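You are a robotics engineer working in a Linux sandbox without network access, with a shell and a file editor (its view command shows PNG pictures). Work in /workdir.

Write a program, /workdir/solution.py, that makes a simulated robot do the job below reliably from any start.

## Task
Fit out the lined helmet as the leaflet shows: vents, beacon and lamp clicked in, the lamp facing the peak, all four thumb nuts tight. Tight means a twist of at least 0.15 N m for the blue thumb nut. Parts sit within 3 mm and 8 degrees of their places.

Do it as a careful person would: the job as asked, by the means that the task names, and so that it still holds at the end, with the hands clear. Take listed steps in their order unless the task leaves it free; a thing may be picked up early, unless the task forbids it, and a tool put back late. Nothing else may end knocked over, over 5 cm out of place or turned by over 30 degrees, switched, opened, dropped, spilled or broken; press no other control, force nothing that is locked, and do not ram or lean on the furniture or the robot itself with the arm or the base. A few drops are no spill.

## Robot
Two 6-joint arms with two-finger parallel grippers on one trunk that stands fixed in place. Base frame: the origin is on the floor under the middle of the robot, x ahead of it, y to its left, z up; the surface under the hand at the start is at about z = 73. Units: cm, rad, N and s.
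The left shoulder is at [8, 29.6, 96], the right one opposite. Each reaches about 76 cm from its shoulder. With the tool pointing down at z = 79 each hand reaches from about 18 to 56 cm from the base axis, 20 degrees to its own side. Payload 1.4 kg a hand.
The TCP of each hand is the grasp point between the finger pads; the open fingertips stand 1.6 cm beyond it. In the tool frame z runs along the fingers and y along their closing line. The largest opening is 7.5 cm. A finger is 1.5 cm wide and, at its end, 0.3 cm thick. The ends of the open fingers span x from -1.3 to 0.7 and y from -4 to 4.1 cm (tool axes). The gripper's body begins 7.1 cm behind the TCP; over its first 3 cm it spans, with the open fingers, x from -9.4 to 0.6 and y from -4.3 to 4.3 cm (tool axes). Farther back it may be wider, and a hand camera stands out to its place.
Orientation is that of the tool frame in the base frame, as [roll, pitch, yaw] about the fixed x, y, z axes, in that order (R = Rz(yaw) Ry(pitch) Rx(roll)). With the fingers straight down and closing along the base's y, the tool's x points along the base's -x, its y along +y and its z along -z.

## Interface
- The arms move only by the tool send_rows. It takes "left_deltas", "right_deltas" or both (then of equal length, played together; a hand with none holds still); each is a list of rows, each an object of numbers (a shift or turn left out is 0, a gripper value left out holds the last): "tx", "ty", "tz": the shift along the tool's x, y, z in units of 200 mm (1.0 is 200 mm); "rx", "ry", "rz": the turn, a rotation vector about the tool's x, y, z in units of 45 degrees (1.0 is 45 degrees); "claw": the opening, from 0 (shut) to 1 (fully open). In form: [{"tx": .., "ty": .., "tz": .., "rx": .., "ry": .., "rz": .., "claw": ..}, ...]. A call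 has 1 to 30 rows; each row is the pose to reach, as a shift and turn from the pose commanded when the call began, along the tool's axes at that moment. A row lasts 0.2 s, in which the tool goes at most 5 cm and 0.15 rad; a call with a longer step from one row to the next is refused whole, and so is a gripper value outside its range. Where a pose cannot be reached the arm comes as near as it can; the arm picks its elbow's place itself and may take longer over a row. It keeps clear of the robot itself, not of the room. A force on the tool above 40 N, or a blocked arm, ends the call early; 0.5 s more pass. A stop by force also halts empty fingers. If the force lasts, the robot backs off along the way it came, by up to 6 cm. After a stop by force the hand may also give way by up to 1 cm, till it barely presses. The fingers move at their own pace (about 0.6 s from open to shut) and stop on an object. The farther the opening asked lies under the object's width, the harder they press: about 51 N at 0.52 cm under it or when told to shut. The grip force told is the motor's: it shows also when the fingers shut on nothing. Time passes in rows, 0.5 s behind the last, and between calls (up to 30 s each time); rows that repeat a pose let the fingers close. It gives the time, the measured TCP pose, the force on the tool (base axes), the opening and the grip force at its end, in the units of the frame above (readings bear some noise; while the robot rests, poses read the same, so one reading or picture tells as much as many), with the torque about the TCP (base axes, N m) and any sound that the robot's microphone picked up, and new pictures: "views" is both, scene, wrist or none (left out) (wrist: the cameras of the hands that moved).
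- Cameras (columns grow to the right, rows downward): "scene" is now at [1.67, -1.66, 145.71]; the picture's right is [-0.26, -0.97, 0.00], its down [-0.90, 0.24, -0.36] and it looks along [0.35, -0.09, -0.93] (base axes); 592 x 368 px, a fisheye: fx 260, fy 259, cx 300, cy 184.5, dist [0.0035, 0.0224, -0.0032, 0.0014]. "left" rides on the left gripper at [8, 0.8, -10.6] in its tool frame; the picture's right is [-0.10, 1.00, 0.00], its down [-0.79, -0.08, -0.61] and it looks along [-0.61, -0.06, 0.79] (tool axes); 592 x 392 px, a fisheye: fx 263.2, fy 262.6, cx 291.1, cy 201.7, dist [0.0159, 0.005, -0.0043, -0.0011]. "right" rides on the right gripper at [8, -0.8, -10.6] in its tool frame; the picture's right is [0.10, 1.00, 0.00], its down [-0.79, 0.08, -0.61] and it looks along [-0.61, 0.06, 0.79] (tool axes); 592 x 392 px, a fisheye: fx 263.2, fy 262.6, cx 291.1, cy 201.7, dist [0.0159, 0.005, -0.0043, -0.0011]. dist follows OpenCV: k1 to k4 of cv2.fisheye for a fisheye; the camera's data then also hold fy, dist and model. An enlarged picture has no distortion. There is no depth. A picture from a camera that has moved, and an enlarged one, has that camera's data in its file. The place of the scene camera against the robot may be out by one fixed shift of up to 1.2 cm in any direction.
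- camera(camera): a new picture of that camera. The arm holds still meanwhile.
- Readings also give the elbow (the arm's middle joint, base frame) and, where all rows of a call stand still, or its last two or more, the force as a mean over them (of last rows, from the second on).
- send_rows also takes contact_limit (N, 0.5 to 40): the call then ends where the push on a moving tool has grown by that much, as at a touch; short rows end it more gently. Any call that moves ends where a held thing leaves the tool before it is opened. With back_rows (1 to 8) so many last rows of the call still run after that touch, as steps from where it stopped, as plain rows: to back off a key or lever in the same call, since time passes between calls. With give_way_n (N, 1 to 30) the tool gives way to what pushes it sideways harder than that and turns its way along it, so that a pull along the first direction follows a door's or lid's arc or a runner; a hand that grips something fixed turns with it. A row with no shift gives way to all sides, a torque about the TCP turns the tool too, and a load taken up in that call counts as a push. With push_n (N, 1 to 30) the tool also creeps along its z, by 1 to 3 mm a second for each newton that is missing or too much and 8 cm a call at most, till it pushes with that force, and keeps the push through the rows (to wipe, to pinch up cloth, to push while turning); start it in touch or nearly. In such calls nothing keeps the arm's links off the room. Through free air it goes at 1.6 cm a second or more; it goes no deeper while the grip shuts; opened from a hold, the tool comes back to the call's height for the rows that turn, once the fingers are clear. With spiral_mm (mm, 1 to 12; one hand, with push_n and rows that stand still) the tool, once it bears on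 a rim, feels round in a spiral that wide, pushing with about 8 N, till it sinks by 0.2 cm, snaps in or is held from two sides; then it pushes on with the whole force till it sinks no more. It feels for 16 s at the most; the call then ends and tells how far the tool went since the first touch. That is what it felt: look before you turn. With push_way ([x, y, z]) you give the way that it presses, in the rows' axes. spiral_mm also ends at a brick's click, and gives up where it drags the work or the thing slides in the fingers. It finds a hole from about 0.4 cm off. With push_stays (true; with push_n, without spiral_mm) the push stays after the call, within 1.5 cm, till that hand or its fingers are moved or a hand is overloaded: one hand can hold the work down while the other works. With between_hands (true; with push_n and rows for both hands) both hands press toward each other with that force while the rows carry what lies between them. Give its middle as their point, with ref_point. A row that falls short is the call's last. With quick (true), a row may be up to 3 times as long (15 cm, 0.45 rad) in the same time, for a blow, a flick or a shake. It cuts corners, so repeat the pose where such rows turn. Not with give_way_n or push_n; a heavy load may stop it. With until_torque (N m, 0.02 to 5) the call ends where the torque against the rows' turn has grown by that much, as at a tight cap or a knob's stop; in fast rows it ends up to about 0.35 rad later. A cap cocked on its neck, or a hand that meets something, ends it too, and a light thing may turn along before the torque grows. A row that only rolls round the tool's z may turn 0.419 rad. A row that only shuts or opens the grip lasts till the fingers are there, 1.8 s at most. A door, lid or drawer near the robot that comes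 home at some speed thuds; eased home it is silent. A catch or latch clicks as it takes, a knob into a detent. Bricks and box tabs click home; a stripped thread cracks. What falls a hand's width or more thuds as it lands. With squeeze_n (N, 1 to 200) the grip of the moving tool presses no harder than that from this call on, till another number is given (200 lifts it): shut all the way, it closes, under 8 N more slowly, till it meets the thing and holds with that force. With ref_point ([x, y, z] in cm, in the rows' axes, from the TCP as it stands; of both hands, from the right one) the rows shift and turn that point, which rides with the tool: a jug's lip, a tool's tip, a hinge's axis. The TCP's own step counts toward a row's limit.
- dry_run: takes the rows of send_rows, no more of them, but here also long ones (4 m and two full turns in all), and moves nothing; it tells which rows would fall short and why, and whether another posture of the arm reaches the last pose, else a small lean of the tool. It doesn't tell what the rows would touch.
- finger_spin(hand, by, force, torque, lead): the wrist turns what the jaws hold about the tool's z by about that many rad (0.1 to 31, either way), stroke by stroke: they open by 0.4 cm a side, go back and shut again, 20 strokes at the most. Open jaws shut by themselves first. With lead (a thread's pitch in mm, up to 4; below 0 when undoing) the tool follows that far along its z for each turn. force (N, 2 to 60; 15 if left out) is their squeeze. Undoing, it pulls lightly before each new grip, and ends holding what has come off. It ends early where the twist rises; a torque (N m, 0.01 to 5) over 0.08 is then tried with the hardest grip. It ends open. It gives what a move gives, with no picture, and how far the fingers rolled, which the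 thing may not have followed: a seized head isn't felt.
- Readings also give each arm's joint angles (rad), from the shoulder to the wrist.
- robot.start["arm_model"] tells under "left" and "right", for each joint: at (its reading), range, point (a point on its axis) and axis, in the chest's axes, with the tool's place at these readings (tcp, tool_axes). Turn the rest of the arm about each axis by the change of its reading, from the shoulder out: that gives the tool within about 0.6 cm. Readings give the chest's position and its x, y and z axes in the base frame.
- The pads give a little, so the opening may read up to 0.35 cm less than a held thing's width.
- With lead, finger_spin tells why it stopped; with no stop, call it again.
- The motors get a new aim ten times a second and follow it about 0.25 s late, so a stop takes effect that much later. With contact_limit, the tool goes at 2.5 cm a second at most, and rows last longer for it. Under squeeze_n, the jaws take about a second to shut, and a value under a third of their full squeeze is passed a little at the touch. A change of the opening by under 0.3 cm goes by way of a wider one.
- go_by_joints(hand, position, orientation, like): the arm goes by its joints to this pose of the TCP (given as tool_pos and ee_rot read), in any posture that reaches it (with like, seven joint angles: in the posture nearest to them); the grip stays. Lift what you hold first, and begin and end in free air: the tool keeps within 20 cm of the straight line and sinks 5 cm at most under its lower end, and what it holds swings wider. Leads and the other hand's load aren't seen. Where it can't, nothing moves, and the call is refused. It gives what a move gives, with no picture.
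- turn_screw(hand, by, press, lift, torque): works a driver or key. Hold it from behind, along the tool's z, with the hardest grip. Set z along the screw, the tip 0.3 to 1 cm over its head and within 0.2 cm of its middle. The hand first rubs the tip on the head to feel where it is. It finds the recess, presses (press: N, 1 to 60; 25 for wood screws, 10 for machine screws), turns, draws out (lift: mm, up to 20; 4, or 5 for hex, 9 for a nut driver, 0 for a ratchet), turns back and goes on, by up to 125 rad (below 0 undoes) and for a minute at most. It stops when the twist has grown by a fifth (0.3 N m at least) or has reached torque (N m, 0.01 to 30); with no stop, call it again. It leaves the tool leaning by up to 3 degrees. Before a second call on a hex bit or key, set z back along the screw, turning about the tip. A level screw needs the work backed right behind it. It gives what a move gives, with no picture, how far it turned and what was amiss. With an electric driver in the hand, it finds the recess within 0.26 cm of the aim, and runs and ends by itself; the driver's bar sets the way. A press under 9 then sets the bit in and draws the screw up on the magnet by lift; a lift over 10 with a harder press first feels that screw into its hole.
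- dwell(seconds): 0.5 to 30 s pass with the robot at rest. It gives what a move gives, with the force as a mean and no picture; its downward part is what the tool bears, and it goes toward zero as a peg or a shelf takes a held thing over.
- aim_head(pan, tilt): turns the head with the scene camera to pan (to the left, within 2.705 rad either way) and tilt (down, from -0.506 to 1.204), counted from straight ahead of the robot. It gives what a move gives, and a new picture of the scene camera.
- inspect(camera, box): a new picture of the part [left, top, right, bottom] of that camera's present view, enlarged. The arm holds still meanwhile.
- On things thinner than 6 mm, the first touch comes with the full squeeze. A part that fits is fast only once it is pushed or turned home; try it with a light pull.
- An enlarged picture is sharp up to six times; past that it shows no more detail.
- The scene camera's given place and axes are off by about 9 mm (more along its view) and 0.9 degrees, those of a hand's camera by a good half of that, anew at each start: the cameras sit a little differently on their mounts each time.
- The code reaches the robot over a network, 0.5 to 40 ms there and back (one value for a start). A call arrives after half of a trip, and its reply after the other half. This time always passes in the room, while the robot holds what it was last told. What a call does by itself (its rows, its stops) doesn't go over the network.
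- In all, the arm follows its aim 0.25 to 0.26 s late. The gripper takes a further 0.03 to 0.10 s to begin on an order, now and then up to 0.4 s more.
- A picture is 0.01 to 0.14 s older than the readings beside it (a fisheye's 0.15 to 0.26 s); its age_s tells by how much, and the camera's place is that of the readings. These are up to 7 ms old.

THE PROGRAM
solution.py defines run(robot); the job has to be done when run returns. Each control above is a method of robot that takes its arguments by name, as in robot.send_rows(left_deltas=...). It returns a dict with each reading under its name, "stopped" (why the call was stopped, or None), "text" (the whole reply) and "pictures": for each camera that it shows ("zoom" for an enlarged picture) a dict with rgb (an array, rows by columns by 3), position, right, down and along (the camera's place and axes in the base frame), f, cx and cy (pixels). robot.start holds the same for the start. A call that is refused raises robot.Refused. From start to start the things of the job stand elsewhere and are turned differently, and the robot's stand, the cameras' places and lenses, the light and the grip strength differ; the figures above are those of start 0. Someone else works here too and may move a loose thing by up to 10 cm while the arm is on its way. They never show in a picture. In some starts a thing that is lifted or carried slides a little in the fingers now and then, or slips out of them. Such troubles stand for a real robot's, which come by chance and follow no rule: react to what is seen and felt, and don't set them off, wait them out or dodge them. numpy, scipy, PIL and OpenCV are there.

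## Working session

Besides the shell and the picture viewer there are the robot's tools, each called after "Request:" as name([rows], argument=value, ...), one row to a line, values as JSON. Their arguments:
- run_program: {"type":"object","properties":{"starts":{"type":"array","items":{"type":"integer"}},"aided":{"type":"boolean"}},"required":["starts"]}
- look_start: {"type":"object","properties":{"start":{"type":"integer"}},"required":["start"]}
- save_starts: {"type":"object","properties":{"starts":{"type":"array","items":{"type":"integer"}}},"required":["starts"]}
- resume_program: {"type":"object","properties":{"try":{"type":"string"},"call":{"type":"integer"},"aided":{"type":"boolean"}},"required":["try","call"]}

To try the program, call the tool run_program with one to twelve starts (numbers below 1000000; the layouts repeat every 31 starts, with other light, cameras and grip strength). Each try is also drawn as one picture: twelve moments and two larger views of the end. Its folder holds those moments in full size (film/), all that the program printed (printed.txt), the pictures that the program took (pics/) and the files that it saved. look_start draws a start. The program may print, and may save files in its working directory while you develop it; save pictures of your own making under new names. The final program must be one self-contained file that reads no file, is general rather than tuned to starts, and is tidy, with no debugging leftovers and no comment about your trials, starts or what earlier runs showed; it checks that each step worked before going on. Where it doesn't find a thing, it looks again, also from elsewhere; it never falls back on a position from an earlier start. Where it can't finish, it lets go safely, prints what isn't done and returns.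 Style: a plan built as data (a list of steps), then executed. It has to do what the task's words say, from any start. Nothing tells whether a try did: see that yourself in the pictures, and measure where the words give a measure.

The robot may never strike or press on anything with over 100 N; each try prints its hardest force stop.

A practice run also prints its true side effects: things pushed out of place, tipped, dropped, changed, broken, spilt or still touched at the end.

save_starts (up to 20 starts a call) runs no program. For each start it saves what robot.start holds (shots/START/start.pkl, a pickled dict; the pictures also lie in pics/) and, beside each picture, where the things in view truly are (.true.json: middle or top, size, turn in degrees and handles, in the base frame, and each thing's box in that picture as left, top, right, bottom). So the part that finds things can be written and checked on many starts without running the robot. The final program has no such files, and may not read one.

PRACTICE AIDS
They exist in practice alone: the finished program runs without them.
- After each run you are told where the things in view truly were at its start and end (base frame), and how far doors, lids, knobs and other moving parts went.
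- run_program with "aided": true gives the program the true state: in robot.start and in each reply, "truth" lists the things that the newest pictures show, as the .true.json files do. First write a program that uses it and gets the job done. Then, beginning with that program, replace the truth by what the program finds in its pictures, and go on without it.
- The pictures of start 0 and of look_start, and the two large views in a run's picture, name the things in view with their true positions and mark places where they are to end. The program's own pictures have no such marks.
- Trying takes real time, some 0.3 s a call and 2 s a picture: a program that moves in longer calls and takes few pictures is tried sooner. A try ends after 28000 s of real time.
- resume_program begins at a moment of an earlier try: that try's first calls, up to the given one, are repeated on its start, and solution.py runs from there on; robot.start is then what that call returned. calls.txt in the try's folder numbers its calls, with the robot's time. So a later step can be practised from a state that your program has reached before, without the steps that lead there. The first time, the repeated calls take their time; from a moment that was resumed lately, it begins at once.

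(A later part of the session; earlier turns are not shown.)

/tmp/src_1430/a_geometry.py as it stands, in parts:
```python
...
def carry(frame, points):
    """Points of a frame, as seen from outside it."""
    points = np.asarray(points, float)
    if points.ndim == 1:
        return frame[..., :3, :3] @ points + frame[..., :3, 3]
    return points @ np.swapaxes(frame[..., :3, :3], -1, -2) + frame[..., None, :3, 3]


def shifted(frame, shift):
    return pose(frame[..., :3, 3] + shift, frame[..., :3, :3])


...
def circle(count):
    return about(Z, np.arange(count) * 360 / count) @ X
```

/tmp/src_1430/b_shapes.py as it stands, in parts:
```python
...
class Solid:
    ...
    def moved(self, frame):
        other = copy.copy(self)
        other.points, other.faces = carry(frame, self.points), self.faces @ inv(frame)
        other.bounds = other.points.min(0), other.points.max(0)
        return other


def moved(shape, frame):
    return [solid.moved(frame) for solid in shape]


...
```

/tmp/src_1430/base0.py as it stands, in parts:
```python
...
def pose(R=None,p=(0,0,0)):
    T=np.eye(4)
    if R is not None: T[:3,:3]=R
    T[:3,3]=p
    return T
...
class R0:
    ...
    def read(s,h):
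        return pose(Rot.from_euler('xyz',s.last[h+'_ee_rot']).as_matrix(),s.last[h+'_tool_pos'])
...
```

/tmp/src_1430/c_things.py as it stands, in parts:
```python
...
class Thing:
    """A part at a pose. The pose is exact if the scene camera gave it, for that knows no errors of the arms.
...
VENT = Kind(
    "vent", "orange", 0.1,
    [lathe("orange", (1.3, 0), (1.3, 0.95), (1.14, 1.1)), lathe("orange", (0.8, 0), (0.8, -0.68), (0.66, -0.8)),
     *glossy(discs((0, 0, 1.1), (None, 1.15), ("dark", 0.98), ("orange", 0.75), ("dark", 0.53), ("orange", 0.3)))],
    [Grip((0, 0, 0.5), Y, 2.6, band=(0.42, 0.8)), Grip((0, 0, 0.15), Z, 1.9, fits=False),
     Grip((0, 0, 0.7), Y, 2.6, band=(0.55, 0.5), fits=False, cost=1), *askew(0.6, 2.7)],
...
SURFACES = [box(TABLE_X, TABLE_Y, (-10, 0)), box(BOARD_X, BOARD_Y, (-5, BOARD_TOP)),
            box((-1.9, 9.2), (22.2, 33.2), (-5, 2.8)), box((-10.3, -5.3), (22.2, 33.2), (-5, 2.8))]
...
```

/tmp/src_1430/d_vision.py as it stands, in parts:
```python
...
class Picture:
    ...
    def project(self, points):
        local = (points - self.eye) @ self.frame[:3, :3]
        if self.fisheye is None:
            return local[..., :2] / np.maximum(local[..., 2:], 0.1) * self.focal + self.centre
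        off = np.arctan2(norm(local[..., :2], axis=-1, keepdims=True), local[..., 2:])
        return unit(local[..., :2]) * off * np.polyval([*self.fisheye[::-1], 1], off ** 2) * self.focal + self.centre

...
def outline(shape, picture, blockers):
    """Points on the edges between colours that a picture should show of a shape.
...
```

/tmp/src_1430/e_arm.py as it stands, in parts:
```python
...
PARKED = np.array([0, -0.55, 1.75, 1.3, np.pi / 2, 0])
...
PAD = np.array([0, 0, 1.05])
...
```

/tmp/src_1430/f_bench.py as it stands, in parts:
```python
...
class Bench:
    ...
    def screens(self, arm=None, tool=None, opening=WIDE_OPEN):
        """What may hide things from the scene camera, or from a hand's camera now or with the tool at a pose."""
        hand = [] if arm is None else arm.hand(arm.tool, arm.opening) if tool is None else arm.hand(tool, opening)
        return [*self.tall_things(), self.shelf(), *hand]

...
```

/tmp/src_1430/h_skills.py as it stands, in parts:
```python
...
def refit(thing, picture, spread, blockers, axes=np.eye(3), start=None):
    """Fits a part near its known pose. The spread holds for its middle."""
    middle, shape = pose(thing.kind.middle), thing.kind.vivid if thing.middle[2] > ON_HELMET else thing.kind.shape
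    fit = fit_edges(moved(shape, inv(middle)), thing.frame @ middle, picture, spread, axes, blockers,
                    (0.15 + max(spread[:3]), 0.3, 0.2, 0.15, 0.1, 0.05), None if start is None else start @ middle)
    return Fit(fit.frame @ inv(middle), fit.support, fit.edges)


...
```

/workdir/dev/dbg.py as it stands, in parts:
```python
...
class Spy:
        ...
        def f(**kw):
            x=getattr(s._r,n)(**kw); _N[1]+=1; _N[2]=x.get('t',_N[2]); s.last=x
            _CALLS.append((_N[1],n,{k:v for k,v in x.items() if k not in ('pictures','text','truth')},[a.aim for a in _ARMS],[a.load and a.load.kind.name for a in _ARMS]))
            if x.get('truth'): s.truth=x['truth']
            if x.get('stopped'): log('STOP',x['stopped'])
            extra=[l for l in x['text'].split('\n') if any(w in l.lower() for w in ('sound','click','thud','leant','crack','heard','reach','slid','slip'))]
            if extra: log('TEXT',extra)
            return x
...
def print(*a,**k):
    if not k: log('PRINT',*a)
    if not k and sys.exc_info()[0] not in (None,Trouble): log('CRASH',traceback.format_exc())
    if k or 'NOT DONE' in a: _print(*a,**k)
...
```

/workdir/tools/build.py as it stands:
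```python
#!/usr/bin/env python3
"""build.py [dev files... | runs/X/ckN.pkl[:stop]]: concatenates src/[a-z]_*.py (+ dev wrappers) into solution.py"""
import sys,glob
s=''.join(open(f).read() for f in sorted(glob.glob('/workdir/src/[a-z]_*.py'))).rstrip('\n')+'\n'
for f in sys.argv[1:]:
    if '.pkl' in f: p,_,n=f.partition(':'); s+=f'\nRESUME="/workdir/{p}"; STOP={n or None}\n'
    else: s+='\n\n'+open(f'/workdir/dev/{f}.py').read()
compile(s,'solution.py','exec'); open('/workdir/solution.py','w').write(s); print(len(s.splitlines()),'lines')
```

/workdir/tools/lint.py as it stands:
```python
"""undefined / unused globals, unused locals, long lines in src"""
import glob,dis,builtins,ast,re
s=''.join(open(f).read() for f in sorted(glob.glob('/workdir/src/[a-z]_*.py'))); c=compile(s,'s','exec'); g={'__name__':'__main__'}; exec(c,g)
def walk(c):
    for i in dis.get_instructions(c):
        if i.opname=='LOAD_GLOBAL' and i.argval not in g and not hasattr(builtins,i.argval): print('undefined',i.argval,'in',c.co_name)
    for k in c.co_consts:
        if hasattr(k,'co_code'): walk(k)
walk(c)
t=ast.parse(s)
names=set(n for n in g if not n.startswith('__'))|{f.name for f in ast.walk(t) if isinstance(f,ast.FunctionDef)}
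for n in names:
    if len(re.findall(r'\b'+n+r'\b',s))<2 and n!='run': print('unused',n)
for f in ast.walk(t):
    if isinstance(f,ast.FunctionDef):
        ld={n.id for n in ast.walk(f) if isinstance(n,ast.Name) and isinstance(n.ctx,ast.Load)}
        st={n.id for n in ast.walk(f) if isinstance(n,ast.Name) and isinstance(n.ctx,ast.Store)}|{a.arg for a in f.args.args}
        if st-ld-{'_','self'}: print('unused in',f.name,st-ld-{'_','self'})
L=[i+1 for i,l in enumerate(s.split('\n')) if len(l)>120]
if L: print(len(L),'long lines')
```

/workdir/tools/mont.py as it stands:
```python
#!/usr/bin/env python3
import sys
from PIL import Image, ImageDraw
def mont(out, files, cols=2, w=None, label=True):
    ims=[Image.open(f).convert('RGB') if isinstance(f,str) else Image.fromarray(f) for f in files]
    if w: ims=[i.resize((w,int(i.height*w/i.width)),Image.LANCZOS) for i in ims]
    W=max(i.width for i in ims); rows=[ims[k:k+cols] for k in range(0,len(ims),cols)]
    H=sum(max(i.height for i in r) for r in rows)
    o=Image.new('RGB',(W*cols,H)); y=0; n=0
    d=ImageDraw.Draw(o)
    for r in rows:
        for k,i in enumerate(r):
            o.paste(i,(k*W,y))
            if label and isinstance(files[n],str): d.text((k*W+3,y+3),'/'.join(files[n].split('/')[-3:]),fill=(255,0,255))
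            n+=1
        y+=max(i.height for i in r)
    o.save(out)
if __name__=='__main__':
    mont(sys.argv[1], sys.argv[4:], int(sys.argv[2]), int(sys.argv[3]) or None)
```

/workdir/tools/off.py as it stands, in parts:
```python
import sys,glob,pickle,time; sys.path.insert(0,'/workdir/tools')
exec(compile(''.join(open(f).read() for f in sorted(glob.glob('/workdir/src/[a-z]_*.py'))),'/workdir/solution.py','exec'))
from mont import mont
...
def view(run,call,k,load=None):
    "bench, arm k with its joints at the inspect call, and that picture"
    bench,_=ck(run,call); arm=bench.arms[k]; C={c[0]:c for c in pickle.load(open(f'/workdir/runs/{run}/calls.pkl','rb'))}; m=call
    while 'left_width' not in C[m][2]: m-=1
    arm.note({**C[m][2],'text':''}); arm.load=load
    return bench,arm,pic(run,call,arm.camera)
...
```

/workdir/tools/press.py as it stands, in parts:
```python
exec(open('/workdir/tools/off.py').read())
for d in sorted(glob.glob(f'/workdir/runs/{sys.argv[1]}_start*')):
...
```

View /tmp/m.png

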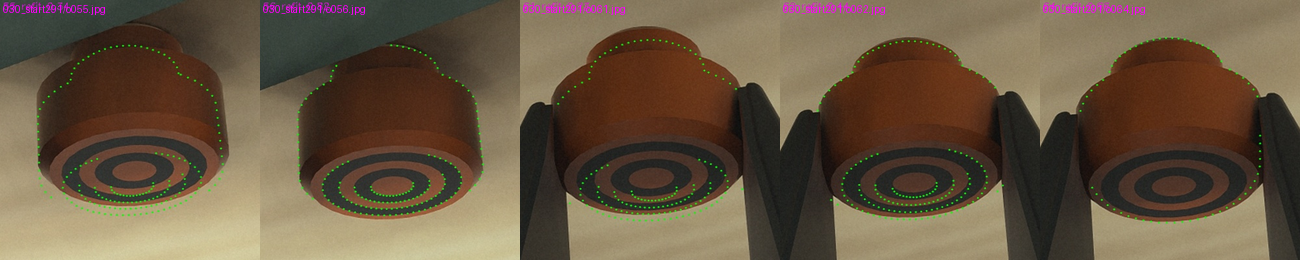

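```bash
cd /workdir; grep -n "glossy\|faint" src/[a-j]_*.py dev/dbg.py | cut -c1-140; python3 - <<'E'
import sys; sys.path.insert(0,'tools'); from ed import sub
sub('d',('''    Gives the points, their outward normals in the picture, the colours within and without, and which may be faint.
''','''    Gives the points, their outward normals in the picture, the colours within and without, and how squarely they
    are seen if they are on glossy marks.
'''),
('points, normals, owners, faint = [','points, normals, owners, facing = ['),
('faint += [solid.is_glossy and short < 0.3 * long] * count','facing += [short / long if solid.is_glossy else np.inf] * count'),
('np.array(faint, bool)[keep]','np.array(facing)[keep]'),
('''        points, normals, inner, outer, faint = outline(moved(shape, frame), picture, blockers)
        if (~faint).sum() < 8:''','''        points, normals, inner, outer, facing = outline(moved(shape, frame), picture, blockers)
        plain = facing > 0.3
        if plain.sum() < 8:'''),
('''        trials = picture.project(carry(nudged''','''        weight[np.isfinite(facing) & (reach > 0.3 * facing + 0.05)] /= 10
        trials = picture.project(carry(nudged'''),
('borne[~faint]','borne[plain]'),
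('''    dome mirrors what is behind it and so looks smaller than it is: by how much is a seventh unknown.
''','''    dome mirrors what is behind it and so looks smaller than it is: by how much is a seventh unknown.
    Rings count little as long as one may be taken for the next.
'''))
E
cat > /tmp/s13.py <<'E'
import sys,glob,pickle
src=sys.argv[1]
s=open('/workdir/tools/off.py').read().replace('/workdir/src',src); exec(s)
for run,call,at in [('028_start229',248,(14.5,10.5,.96)),('028_start229',250,(14.5,10.5,.96)),('030_start291',181,(14.5,10.5,.96)),('030_start291',183,(14.5,10.5,.96)),('030_start291',188,None),('030_start291',227,None),('030_start291',230,None),('030_start291',222,(14.65,10.5,.96)),('028_start229',302,(-16.5,20,2.16)),('028_start229',304,(-16.5,20,2.16)),('028_start229',283,None)]:
    for k in (0,1):
        bench,arm,p=view(run,call,k)
        if np.abs(arm.joints-PARKED).max()>0.1: break
    if at is None: at=carry(arm.tool,PAD)-0.6*Z
    t=Thing(VENT,pose(at-VENT.middle)); bl=bench.screens(arm)+SURFACES[1:]; R=np.random.default_rng(1); sp=(.3,.3,.1,.005,.005,.015)
    best=max((refit(t,p,(.3,.3,.3,.03,.03,.03),bl,start=shifted(t.frame,R.normal(0,.25,3))) for _ in range(12)),key=lambda f:f.support)
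    o=[]
    for r in (0.15,0.3,0.45,0.6):
        F=[refit(Thing(VENT,shifted(best.frame,r*w)),p,sp,bl) for w in circle(16)]
        o.append(sum(f.support>best.support-.15 for f in F))
    print(src[-4:],run,call,f'{best.support:.2f}',o)
E
export OMP_NUM_THREADS=1; (python3 /tmp/s13.py /tmp/src_1430 >/tmp/o1.txt & python3 /tmp/s13.py /workdir/src >/tmp/o2.txt; wait); paste /tmp/o1.txt /tmp/o2.txt
```

```text
src/b_shapes.py:11:        self.is_mark, self.is_glossy = hull.volume < 0.02 * hull.area, False
src/b_shapes.py:51:def glossy(marks):
src/b_shapes.py:54:        mark.is_glossy = True
src/c_things.py:121:     *glossy(discs((0, 0, 1.1), (None, 1.15), ("dark", 0.98), ("orange", 0.75), ("dark", 0.53), ("orange", 0.3)))],
src/d_vision.py:60:    Gives the points, their outward normals in the picture, the colours within and without, and which may be faint.
src/d_vision.py:62:    points, normals, owners, faint = [np.zeros((0, 3))], [np.zeros((0, 2))], [], []
src/d_vision.py:78:        faint += [solid.is_glossy and short < 0.3 * long] * count
src/d_vision.py:86:    return points[keep], normals[keep], colours[inner[keep]], colours[outer[keep]], np.array(faint, bool)[keep]
src/d_vision.py:121:    The spread tells how far the pose may be from the guess, along and about the given axes. The glossy red
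src/d_vision.py:127:        points, normals, inner, outer, faint = outline(moved(shape, frame), picture, blockers)
src/d_vision.py:128:        if (~faint).sum() < 8:
src/d_vision.py:142:    return Fit(frame, max(borne.mean(), borne[~faint].mean()), len(borne))
1430 028_start229 248 0.93 [16, 16, 8, 3]	/src 028_start229 248 0.93 [16, 16, 16, 14]
1430 028_start229 250 0.93 [16, 16, 7, 4]	/src 028_start229 250 0.93 [16, 16, 16, 14]
1430 030_start291 181 0.84 [16, 11, 6, 4]	/src 030_start291 181 0.84 [16, 16, 15, 7]
1430 030_start291 183 0.82 [16, 12, 6, 4]	/src 030_start291 183 0.82 [16, 16, 16, 13]
1430 030_start291 188 0.97 [3, 3, 4, 5]	/src 030_start291 188 0.97 [16, 16, 16, 16]
1430 030_start291 227 0.99 [16, 16, 11, 6]	/src 030_start291 227 0.99 [16, 16, 16, 16]
1430 030_start291 230 0.44 [16, 16, 16, 14]	/src 030_start291 230 0.97 [16, 16, 16, 16]
1430 030_start291 222 0.97 [16, 16, 10, 6]	/src 030_start291 222 0.97 [16, 16, 16, 14]
1430 028_start229 302 0.96 [16, 16, 0, 0]	/src 028_start229 302 0.96 [16, 16, 8, 0]
1430 028_start229 304 0.99 [16, 12, 7, 4]	/src 028_start229 304 0.99 [16, 10, 9, 9]
1430 028_start229 283 0.98 [16, 16, 10, 8]	/src 028_start229 283 0.98 [16, 16, 16, 16]
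```

```bash
cd /workdir && python3 tools/build.py && python3 tools/lint.py; wc -l solution.py; ls runs | tail -15
```

```text
2296 lines
2296 solution.py
028_start293
028_start50
028_start51
030_start248
030_start255
030_start260
030_start263
030_start291
030_start294
030_start322
030_start323
030_start324
030_start354
030_start385
030_start416
```

```bash
cd /workdir && diff -r /tmp/src_1430 src; cat tools/build.py; cat tools/lint.py
```

```text
diff -r /tmp/src_1430/d_vision.py src/d_vision.py
60c60,61
<     Gives the points, their outward normals in the picture, the colours within and without, and which may be faint.
---
>     Gives the points, their outward normals in the picture, the colours within and without, and how squarely they
>     are seen if they are on glossy marks.
62c63
<     points, normals, owners, faint = [np.zeros((0, 3))], [np.zeros((0, 2))], [], []
---
>     points, normals, owners, facing = [np.zeros((0, 3))], [np.zeros((0, 2))], [], []
78c79
<         faint += [solid.is_glossy and short < 0.3 * long] * count
---
>         facing += [short / long if solid.is_glossy else np.inf] * count
86c87
<     return points[keep], normals[keep], colours[inner[keep]], colours[outer[keep]], np.array(faint, bool)[keep]
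---
>     return points[keep], normals[keep], colours[inner[keep]], colours[outer[keep]], np.array(facing)[keep]
122a124
>     Rings count little as long as one may be taken for the next.
127,128c129,131
<         points, normals, inner, outer, faint = outline(moved(shape, frame), picture, blockers)
<         if (~faint).sum() < 8:
---
>         points, normals, inner, outer, facing = outline(moved(shape, frame), picture, blockers)
>         plain = facing > 0.3
>         if plain.sum() < 8:
132a136
>         weight[np.isfinite(facing) & (reach > 0.3 * facing + 0.05)] /= 10
142c146
<     return Fit(frame, max(borne.mean(), borne[~faint].mean()), len(borne))
---
>     return Fit(frame, max(borne.mean(), borne[plain].mean()), len(borne))
#!/usr/bin/env python3
"""build.py [dev files... | runs/X/ckN.pkl[:stop]]: concatenates src/[a-z]_*.py (+ dev wrappers) into solution.py"""
import sys,glob
s=''.join(open(f).read() for f in sorted(glob.glob('/workdir/src/[a-z]_*.py'))).rstrip('\n')+'\n'
for f in sys.argv[1:]:
    if '.pkl' in f: p,_,n=f.partition(':'); s+=f'\nRESUME="/workdir/{p}"; STOP={n or None}\n'
    else: s+='\n\n'+open(f'/workdir/dev/{f}.py').read()
compile(s,'solution.py','exec'); open('/workdir/solution.py','w').write(s); print(len(s.splitlines()),'lines')
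"""undefined / unused globals, unused locals, long lines in src"""
import glob,dis,builtins,ast,re
s=''.join(open(f).read() for f in sorted(glob.glob('/workdir/src/[a-z]_*.py'))); c=compile(s,'s','exec'); g={'__name__':'__main__'}; exec(c,g)
def walk(c):
    for i in dis.get_instructions(c):
        if i.opname=='LOAD_GLOBAL' and i.argval not in g and not hasattr(builtins,i.argval): print('undefined',i.argval,'in',c.co_name)
    for k in c.co_consts:
        if hasattr(k,'co_code'): walk(k)
walk(c)
t=ast.parse(s)
names=set(n for n in g if not n.startswith('__'))|{f.name for f in ast.walk(t) if isinstance(f,ast.FunctionDef)}
for n in names:
    if len(re.findall(r'\b'+n+r'\b',s))<2 and n!='run': print('unused',n)
for f in ast.walk(t):
    if isinstance(f,ast.FunctionDef):
        ld={n.id for n in ast.walk(f) if isinstance(n,ast.Name) and isinstance(n.ctx,ast.Load)}
        st={n.id for n in ast.walk(f) if isinstance(n,ast.Name) and isinstance(n.ctx,ast.Store)}|{a.arg for a in f.args.args}
        if st-ld-{'_','self'}: print('unused in',f.name,st-ld-{'_','self'})
L=[i+1 for i,l in enumerate(s.split('\n')) if len(l)>120]
if L: print(len(L),'long lines')
```

```bash
cd /workdir && cat src/a_*.py src/b_*.py | head -400
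```

```text
"""Fits out the lined helmet: vents, beacon, rail, peak, four thumb nuts and lamp.

Lengths are in cm. Places are given in the bench frame: its origin is on the table under the
middle of the helmet, z is up and the peak points along -y. Poses are 4 x 4 matrices.
"""
import copy
from contextlib import contextmanager, suppress
from dataclasses import dataclass
from functools import cache, partial
from itertools import product

import cv2
import numpy as np
from numpy.linalg import inv, norm
from scipy.linalg import block_diag
from scipy.optimize import least_squares
from scipy.spatial import ConvexHull
from scipy.spatial.transform import Rotation

# ---------------------------------------------------------------------------- geometry

X, Y, Z = np.eye(3)
DEG = np.pi / 180
RANDOM = np.random.default_rng(0)


class Trouble(Exception):
    """A move or a look did not work out; the step may be tried anew."""


def rot(vector):
    """Rotation matrices of rotation vectors."""
    vector = np.asarray(vector, float)
    return Rotation.from_rotvec(vector.reshape(-1, 3)).as_matrix().reshape(vector.shape + (3,))


def about(axis, degrees):
    """Rotation matrices about one axis."""
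    return rot(np.multiply.outer(np.radians(degrees), axis))


def rotvec(matrix):
    return Rotation.from_matrix(matrix).as_rotvec()


def pose(place=(0, 0, 0), turn=np.eye(3)):
    place = np.asarray(place, float)
    result = np.zeros(np.broadcast_shapes(place.shape[:-1], turn.shape[:-2]) + (4, 4))
    result[..., :3, :3], result[..., :3, 3], result[..., 3, 3] = turn, place, 1
    return result


def carry(frame, points):
    """Points of a frame, as seen from outside it."""
    points = np.asarray(points, float)
    if points.ndim == 1:
        return frame[..., :3, :3] @ points + frame[..., :3, 3]
    return points @ np.swapaxes(frame[..., :3, :3], -1, -2) + frame[..., None, :3, 3]


def shifted(frame, shift):
    return pose(frame[..., :3, 3] + shift, frame[..., :3, :3])


def nudged(frame, step):
    """A pose shifted, and turned about its own origin, by six numbers."""
    return pose(frame[..., :3, 3] + step[..., :3], rot(step[..., 3:]) @ frame[..., :3, :3])


def step_between(start, end):
    """The six numbers that nudge one pose into another."""
    return np.r_[end[:3, 3] - start[:3, 3], rotvec(end[:3, :3] @ start[:3, :3].T)]


def unit(vector):
    return vector / (norm(vector, axis=-1, keepdims=True) + 1e-12)


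def angle(a, b):
    return np.arccos(np.clip((unit(a) * unit(b)).sum(-1), -1, 1))


def tipped(start, end):
    """The least turn that takes one direction to another."""
    return rot(unit(np.cross(start, end + np.array([2, 3, 5]) * 1e-8)) * angle(start, end))


def ramp(value, low, high):
    return np.clip((value - low) / (high - low), 0, 1)


def ball(middle, radius):
    return middle + radius * unit(np.array(list(product((-1, 0, 1), repeat=3))))


def circle(count):
    return about(Z, np.arange(count) * 360 / count) @ X


# ---------------------------------------------------------------------------- shapes

class Solid:
    """A convex piece of a thing. One without a colour only hides what lies behind it."""

    def __init__(self, colour, points):
        hull = ConvexHull(points)
        self.colour, self.points = colour, hull.points[hull.vertices]
        self.faces = np.unique(hull.equations.round(5), axis=0)
        self.bounds = self.points.min(0), self.points.max(0)
        self.is_mark, self.is_glossy = hull.volume < 0.02 * hull.area, False

    def moved(self, frame):
        other = copy.copy(self)
        other.points, other.faces = carry(frame, self.points), self.faces @ inv(frame)
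        other.bounds = other.points.min(0), other.points.max(0)
        return other


def moved(shape, frame):
    return [solid.moved(frame) for solid in shape]


def lathe(colour, *profile, at=(0, 0, 0)):
    """A round solid through pairs of radius and height."""
    return Solid(colour, np.concatenate([circle(36) * r + Z * z + at for r, z in profile]))


def box(*spans, colour=None):
    return Solid(colour, np.array(list(product(*spans)), float))


def slab(colour, half_x, half_y, low, high, corner, at=(0, 0, 0)):
    """A box with rounded upright edges."""
    rim = about(Z, np.arange(7.5, 360, 15)) @ X
    rim = rim * corner + np.sign(rim) * (half_x - corner, half_y - corner, 0) + at
    return Solid(colour, np.r_[rim + Z * low, rim + Z * high])


def cushion(colour, half, corner, at):
    """A box with all edges rounded."""
    ball = unit(np.array([way for way in product((-1, -1e-3, 1e-3, 1), repeat=3) if norm(way) > 0.5]))
    return Solid(colour, ball * corner + np.sign(ball) * (np.array(half) - corner) + at)


def discs(at, *rings, way=1):
    """Flat round marks on a face, as pairs of colour and radius from the outside in."""
    return [lathe(colour, (r, 0), (r, way * 0.003 * (k + 1)), at=at) for k, (colour, r) in enumerate(rings)]


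def glossy(marks):
    """Marks that may be lost in the sheen of their face when it is seen at a low angle."""
    for mark in marks:
        mark.is_glossy = True
    return marks


def first_hits(shape, eye, rays):
    """For each unit ray the number of the first solid that it meets (-1 for none), and how far off."""
    first, depth = np.full(len(rays), -1), np.full(len(rays), np.inf)
    for number, solid in enumerate(shape):
        sights = unit(solid.points - eye)
        middle = sights.mean(0)
        rim = (sights @ middle).min()
        near = np.flatnonzero(rays @ middle >= (rim if rim > 0 else -1))
        if not len(near):
            continue
        slope = rays[near] @ solid.faces[:, :3].T + 1e-12
        reach = -(solid.faces[:, :3] @ eye + solid.faces[:, 3]) / slope
        enter, leave = np.where(slope < 0, reach, 0).max(1), np.where(slope > 0, reach, np.inf).min(1)
        hit = (enter < leave) & (enter < depth[near])
        first[near[hit]], depth[near[hit]] = number, enter[hit]
    return first, depth


def clearances(shape, points, radii, enough=4.0):
    """How far balls stay from a shape, up to what is enough."""
    flat, sizes = points.reshape(-1, 3), np.broadcast_to(radii, points.shape[:-1]).ravel()
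    least = np.full(len(flat), enough, float)
    lows, highs = (np.ascontiguousarray(flat.T) + sign * (sizes + enough) for sign in (-1, 1))
    lowest, highest = lows.min(1, initial=np.inf), highs.max(1, initial=-np.inf)
    for solid in shape:
        low, high = solid.bounds
        if solid.is_mark or (high < lowest).any() or (low > highest).any():
            continue
        near = np.flatnonzero(((lows < high[:, None]) & (highs > low[:, None])).all(0))
        for first in range(0, len(near), 4000):
            some = near[first:first + 4000]
            away = (solid.faces[:, :3] @ flat[some].T + solid.faces[:, 3:]).max(0)
            beyond = norm(flat[some] - flat[some].clip(low, high), axis=1)
            least[some] = np.minimum(least[some], np.where(away > 0, np.maximum(away, beyond), away) - sizes[some])
    return least.reshape(points.shape[:-1])
```

```bash
cd /workdir && cat src/i_*.py src/j_*.py
```

```text
# ---------------------------------------------------------------------------- fitting parts

THREAD_LENGTH, NEARLY_DOWN = 0.47, 0.22
TIGHT, IDLE_TWIST = 0.15, 0.04


def sight_helmet(bench, arm, focus, blockers=()):
    """Where the hand's camera finds the helmet, and the picture, which also shows a point of it."""
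    picture = arm.look(carry(bench.helmet, np.r_[ball(focus, 2), CROWN + circle(8) * (6.5, 5, 0)]))
    blockers = [*blockers, *fingers(arm.tool, arm.opening), *(moved(arm.load.shape, arm.tool) if arm.load else [])]
    fit = refind_helmet(picture, bench.helmet, bench.fitted, (0.15, 0.15, 0.1, 0.003, 0.003, 0.008), blockers)
    if fit.edges < 25:
        return bench.helmet, picture
    if fit.support < 0.4:
        raise Trouble("the helmet is not made out from the hand")
    if fit.support > 0.6 and fit.edges > 200:
        bench.helmet = levelled(fit.frame)
    return fit.frame, picture


def offset(bench, arm, target):
    """From the held part to its place on the helmet, as the hand's camera sees it."""
    helmet, _ = sight_helmet(bench, arm, target[:3, 3])
    return (helmet @ target - arm.tool @ arm.load.frame)[:3, 3]


def line_up(bench, arm, target, depth):
    """Brings the held part just over its seat, then lowers it into the mouth with the shoulder alone."""
    arm.glide(shifted(bench.helmet @ target, (depth + 0.45) * Z) @ inv(arm.load.frame), pace=0.4)
    for tolerance in (0.05, 0.06, 0.07, 0.08, 0.09, 0.1, 0.12, np.inf):
        gap = offset(bench, arm, target) + depth * Z
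        place = carry(arm.tool, arm.load.frame[:3, 3])
        rise = arm.levers(place)[1] / arm.levers(place)[1, 2]
        aside = gap - rise * gap[2]
        if gap[2] > -0.06 and tolerance < 1:
            arm.inch(place, rise * (gap[2] + 0.35), [1])
        elif norm(aside) > tolerance:
            arm.inch(place, aside, [1, 3, 4])
        else:
            break
    arm.inch(place, rise * (gap[2] - 0.35), [1])


def lower_in(bench, arm, target, depth, height, forces=()):
    """Feeds the held part into its seat till it stands no higher than so far over it. Gives the way that is left.

    A part that seems to be blocked may be deeper in than it looks, so it is tried with some forces first.
    """
    arm.heard = ""
    for aside in (np.zeros(3), np.zeros(3), *0.15 * circle(5)):
        if not check_load(bench, arm):
            raise Trouble(f"the {arm.load.kind.name} is not made out in the fingers")
        line_up(bench, arm, shifted(target, aside), depth)
        gap, stirs = offset(bench, arm, target), 0
        while stirs < 3:
            arm.glide(shifted(arm.tool, np.maximum(gap, (-9, -9, -0.6))), pace=0.2, press=1)
            before, gap = gap, offset(bench, arm, target)
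            if gap[2] > -height and norm(gap[:2]) < 0.25 or "snap" in arm.heard:
                return gap
            if gap[2] < before[2] + 0.2:
                stirs += 1
                loop = circle(8) * (0.1 + 0.08 * stirs) + gap * (1, 1, 0)
                arm.follow(shifted(arm.tool, loop), press=1.5)
        bear_down(arm, -0.4 * Z, forces)
        if "snap" in arm.heard:
            return np.zeros(3)
        arm.back_off((gap[2] + depth + 1.2) * Z)
    raise Trouble(f"the {arm.load.kind.name} does not go into its seat")


def clear_of(kind):
    """The way up that takes the fingertips above a fitted part."""
    return (kind.points[:, 2].max() + 1.3) * Z


def leave_fitted(bench, arm, frame, play):
    """Lets go of a part on the helmet and checks that it stays so near to a pose. If not, it counts as loose."""
    thing = Thing(arm.load.kind, frame)
    let_go(bench, arm, clear_of(thing.kind))
    bench.fitted.append(thing)
    seen, helmet = measure(bench, arm, thing)
    if norm((seen - frame)[:3, 3]) > play or thing.kind.difference(seen[:3, :3], frame[:3, :3]) > 12 * DEG:
        bench.fitted.remove(thing)
        bench.loose.append(Thing(thing.kind, helmet @ seen))
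        raise Trouble(f"the {thing.kind.name} does not sit right")


def measure(bench, arm, thing, spread=(0.2, 0.2, 0.1, 0.05, 0.05, 0.05)):
    """The pose of a fitted part on the helmet, and the helmet's pose, as the hand's camera sees them."""
    with bench.without(thing):
        helmet, picture = sight_helmet(bench, arm, thing.middle, [thing.hull.moved(bench.helmet)])
        blockers = fingers(arm.tool, arm.opening) + moved(bench.tall_things(), helmet @ inv(bench.helmet))
    fit = refit(Thing(thing.kind, helmet @ thing.frame), picture, spread, blockers)
    if fit.support < 0.35:
        raise Trouble(f"the {thing.kind.name} is not seen in its place")
    return inv(helmet) @ fit.frame, helmet


def bear_down(arm, way, forces):
    """Presses the held part the rest of its way, harder and harder till it snaps or the fingers meet the helmet."""
    home = shifted(arm.tool, way)
    with suppress(Trouble):
        for force in forces:
            if "snap" not in arm.heard:
                arm.glide(home, pace=0.2, press=force)
        arm.glide(shifted(home, (arm.tool - home)[:3, 3]))


def plug_in(bench, arm, target, seat):
    """Presses a vent, the beacon or the lamp into its socket. It is never pulled back, for the helmet would follow."""
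    try:
        bear_down(arm, lower_in(bench, arm, target, seat.depth, seat.depth - 0.05, (8, 13)), (9, 13, 17))
    except Trouble:
        if "snap" not in arm.heard:
            raise
    if "snap" not in arm.heard:
        return leave_fitted(bench, arm, shifted(seat.frame, 0.4 * Z), 0.55)
    bench.fitted.append(Thing(arm.load.kind, seat.frame, is_fast=True))
    with bench.without(bench.fitted[-1]):
        let_go(bench, arm, clear_of(arm.load.kind))


def press_home(bench, thing, seat):
    """Takes a part that has not snapped in anew and presses it harder."""
    arm, grasp, width = plan_hold(bench, thing, seat)
    bench.park(but=arm)
    with arm.trying(bench.helmet @ seat.frame @ grasp):
        arm.go(shifted(bench.helmet @ seat.frame @ grasp, 2 * Z), bench.obstacles(arm), width + 1)
        arm.heard = ""
        for force in (12, 15, 18):
            seen, helmet = measure(bench, arm, thing)
            with bench.without(thing):
                take_hold(bench, arm, Thing(thing.kind, helmet @ pose(seen[:3, 3], seat.frame[:3, :3])), grasp, width)
                bear_down(arm, (seat.frame - seen)[:3, 3], (force, force + 4))
                let_go(bench, arm, clear_of(thing.kind))
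            if "snap" in arm.heard:
                return
        if measure(bench, arm, thing)[0][2, 3] > seat.frame[2, 3] + 0.15:
            raise Trouble(f"the {thing.kind.name} does not click in")


def put_on_studs(bench, arm, target, seat):
    """Lays the rail or the peak over its two studs."""
    gap = lower_in(bench, arm, target, seat.depth, 0.5)
    arm.glide(shifted(arm.tool, gap), pace=0.2, press=1)
    leave_fitted(bench, arm, seat.frame, 0.6)


def start_nut(bench, arm, target, seat):
    """Sets a thumb nut on its stud."""
    lower_in(bench, arm, target, seat.depth, (THREAD_LENGTH + seat.depth) / 2)
    leave_fitted(bench, arm, shifted(seat.frame, THREAD_LENGTH * Z), 0.6)


def turn_once(arm, tools, height):
    """Grips a thumb nut at some height over its seat and turns it by a stroke or till it is tight.

    Gives the poses that lead back, and the twist at the end.
    """
    at, twist, last = 0, 0, len(tools) - 1
    press = 2 * (height > THREAD_LENGTH - 0.07)
    arm.grip(0)
    while at < last and twist < 2 * TIGHT:
        onward = min(at + (last if height > NEARLY_DOWN else 4 if twist < 0.7 * TIGHT else 1), last)
        arm.follow(tools[at + 1:onward + 1], press=press)
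        at, twist = onward, arm.twist() - IDLE_TWIST
    if press:
        arm.glide(arm.tool)
    return tools[at - 1::-1], twist


def tighten(bench, nut, seat):
    """Runs a thumb nut down stroke by stroke, till it twists back clearly harder than is asked for."""
    arm, stroke = plan_stroke(bench, nut, seat)
    tools, spread = bench.helmet @ seat.frame @ stroke, (0.03, 0.03, 0.2, 0.03, 0.03, 0.03)
    bench.park(but=arm)
    opening = widest(arm, tools, 2.2, bench.obstacles(arm, but=nut), 1.4)
    with arm.trying(tools[len(tools) // 2]):
        arm.go(shifted(tools[0], (seat.depth + 1.2) * Z), bench.obstacles(arm), opening)
        for _ in range(16):
            seen, helmet = measure(bench, arm, nut, spread)
            height = seen[2, 3] - seat.frame[2, 3]
            nut.frame = shifted(seat.frame, np.clip(height, 0, THREAD_LENGTH) * Z)
            tools = helmet @ pose(seen[:3, 3]) @ stroke
            arm.glide(tools[0], pace=0.4)
            for _ in range(round(np.clip(7 * height, 0.7, 1.5) * 360 / STROKE_STEP / (len(tools) - 1))):
                back, twist = turn_once(arm, tools, height)
                if twist >= 2 * TIGHT and height <= NEARLY_DOWN:
                    let_go(bench, arm, clear_of(NUT))
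                    if measure(bench, arm, nut, spread)[0][2, 3] > seat.frame[2, 3] + 0.2:
                        raise Trouble("the thumb nut is stuck above its seat")
                    return
                arm.grip(opening)
                arm.follow(back)
                if twist > 3 * TIGHT:
                    break
        raise Trouble("the thumb nut does not get tight")


# ---------------------------------------------------------------------------- the job

def fetch(bench, kind, plan):
    """Takes up a part. If need be it is first sought, shoved within reach, or set down and taken anew."""
    for count in range(25):
        if bench.missing(kind):
            search(bench, [kind])
        if not bench.lying_about(kind):
            raise Trouble(f"a {kind.name} is not to be found")
        transfer = choose_transfer(bench, kind, plan)
        if np.isinf(transfer.cost):
            if not bring_near(bench, transfer.thing):
                break
            continue
        with transfer.arm.trying(transfer.thing.frame @ transfer.grasp):
            if approach(bench, transfer, leeway=0.07 * (count % 5)):
                pick(bench, transfer)
                if transfer.is_last:
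                    return transfer
                set_down(bench, transfer.arm, transfer.target @ inv(transfer.arm.load.frame))
    raise Trouble(f"no hand can take the {kind.name}")


def bring_near(bench, thing):
    """Shoves a part to where it is easier to take, and tells whether there was a way to.

    Where the fingertips would do that poorly, the rail serves as a rake.
    """
    arms, aims, count = bench.arms, ways_out(bench, thing), 0
    rails = [rail for rail in bench.lying_about(RAIL) if rail is not thing]
    bare = plan_shove(bench, thing, aims, [(arm, None) for arm in arms]).cost
    if rails and bare > 2:
        costs = rake_costs(bench, thing, aims)
        plan = partial(plan_chain, bench, ends=2 * costs)
        if costs.min() < bare - 1 and np.isfinite(plan(rails[0]).cost):
            arms = [fetch(bench, RAIL, plan).arm]
    while count < 10 and thing in bench.loose:
        push = plan_shove(bench, thing, aims, [(arm, arm.load) for arm in arms])
        if np.isinf(push.cost):
            break
        shove(bench, thing, push, leeway=0.1 * (count % 3))
        aims = [(cost, shift) for cost, shift in ways_out(bench, thing) if unit(shift) @ push.way > -0.6]
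        count += 1
    if arms[0].load:
        check_load(bench, arms[0])
        set_down(bench, arms[0], arms[0].taken_at)
    return count > 0


def is_awkward(bench, thing):
    """Whether a part will be hard to take when its turn comes. By the table's edge, a shove is the last resort."""
    later = copy.copy(bench)
    later.loose = [other for other in bench.loose if other.kind in ORDER[ORDER.index(thing.kind):]]
    is_by_edge = floor_under(thing.middle + 3 * circle(4)).min() < 0
    return take_costs(later, thing)[0] > (8 if is_by_edge else 3.5)


def gather(bench):
    """Seeks the parts that are hidden from the head, and brings those nearer that a hand can hardly take."""
    for _ in range(3):
        if any(map(bench.missing, KIT)):
            search(bench)
        shoved = [thing in bench.loose and is_awkward(bench, thing) and bring_near(bench, thing)
                  for thing in list(bench.loose)]
        if not any(shoved):
            break


def fit_part(bench, kind, seat, put, fasten):
    """Puts a part in its seat unless one is there already, and makes it fast."""
    if not bench.fitted_at(seat):
        transfer = fetch(bench, kind, partial(plan_seating, bench, seat=seat))
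        arm, over = transfer.arm, shifted(bench.helmet @ transfer.target, (seat.depth + 1.1) * Z)
        with arm.trying(bench.helmet @ transfer.target @ transfer.grasp):
            arm.go(over @ inv(arm.load.frame), bench.obstacles(arm))
            put(bench, arm, transfer.target, seat)
    thing = bench.fitted_at(seat)
    if fasten and not thing.is_fast:
        fasten(bench, thing, seat)
        thing.frame, thing.is_fast = seat.frame, True


@dataclass(eq=False)
class Step:
    title: str
    skill: object
    details: tuple

    def is_undone(self, bench):
        """Whether the part that this step fits is off its seat or loose on it."""
        if self.skill is not fit_part:
            return False
        _, seat, _, fasten = self.details
        return not bench.fitted_at(seat) or bool(fasten) and not bench.fitted_at(seat).is_fast


def fitting(title, kind, place, depth, put, fasten=None):
    seat = Seat(pose(place, about(Z, 0 if kind.is_round else -90)), depth)
    return Step(title, fit_part, (kind, seat, put, fasten))


PLAN = [
    Step("find the helmet and the parts", look_round, ()),
    Step("learn where the left hand truly is", calibrate, ("left",)),
    Step("learn where the right hand truly is", calibrate, ("right",)),
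    Step("bring every part within reach", gather, ()),
    fitting("click in the far front vent", VENT, (5.2, -2.8, 14.24), 0.78, plug_in, press_home),
    fitting("click in the far rear vent", VENT, (5.2, 3.2, 14.24), 0.78, plug_in, press_home),
    fitting("click in the near front vent", VENT, (-5.2, -2.8, 14.24), 0.78, plug_in, press_home),
    fitting("click in the near rear vent", VENT, (-5.2, 3.2, 14.24), 0.78, plug_in, press_home),
    fitting("click in the beacon", BEACON, (0, 9.4, 14.24), 0.78, plug_in, press_home),
    fitting("lay the rail on its studs", RAIL, (0, 0, 14.8), 1.8, put_on_studs),
    fitting("screw the rail's rear thumb nut tight", NUT, (0, 4.2, 15.7), 0.9, start_nut, tighten),
    fitting("screw the rail's front thumb nut tight", NUT, (0, -4.2, 15.7), 0.9, start_nut, tighten),
    fitting("lay the peak on its studs", PEAK, (0, -9, 13), 2.1, put_on_studs),
    fitting("screw the peak's far thumb nut tight", NUT, (3.8, -9, 14.2), 0.9, start_nut, tighten),
    fitting("screw the peak's near thumb nut tight", NUT, (-3.8, -9, 14.2), 0.9, start_nut, tighten),
    fitting("click in the lamp, facing the peak", LAMP, (0, 0, 15.78), 0.72, plug_in, press_home),
    Step("check that every part is in its place", look_round, ()),
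]
ORDER = [step.details[0] for step in PLAN if step.skill is fit_part]


def make_safe(bench):
    """Frees both hands, puts what they hold back on the bench and parks them. A part that is stuck is left."""
    for arm in bench.arms:
        arm.rest()
        if arm.opening < 0.5:
            arm.load = None
        elif not arm.load and arm.is_gripping:
            arm.grip(arm.opening + 1)
        if arm.room(arm.joints, arm.opening, bench.obstacles(arm)) < 1:
            way = 3 * (Z if carry(arm.tool, PAD)[2] > ON_HELMET else way_back(arm.tool))
            start = arm.tool
            arm.back_off(way)
            if arm.load and arm.is_held_back():
                arm.glide(start, pace=0.2)
                let_go(bench, arm, way)
        if arm.load:
            set_down(bench, arm, arm.taken_at)
    bench.park()


def carry_out(bench, step, attempts=8):
    """Does a step, after each mishap from a fresh look. Tells whether it got done."""
    for attempt in range(attempts):
        try:
            if attempt:
                make_safe(bench)
                look_round(bench)
            step.skill(bench, *step.details)
            return True
        except Exception as trouble:
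            print(f"{step.title}: {trouble}")
    return False


def run(robot):
    bench, due = Bench(robot), PLAN
    for _ in range(2 * len(PLAN)):
        if not due or not carry_out(bench, due[0]):
            break
        bench.heed_pops()
        due = [step for step in PLAN if step in due[1:] or step.is_undone(bench)]
    if due:
        print("Not done: " + "; ".join(step.title for step in due))
    carry_out(bench, Step("clear the hands", make_safe, ()))
```

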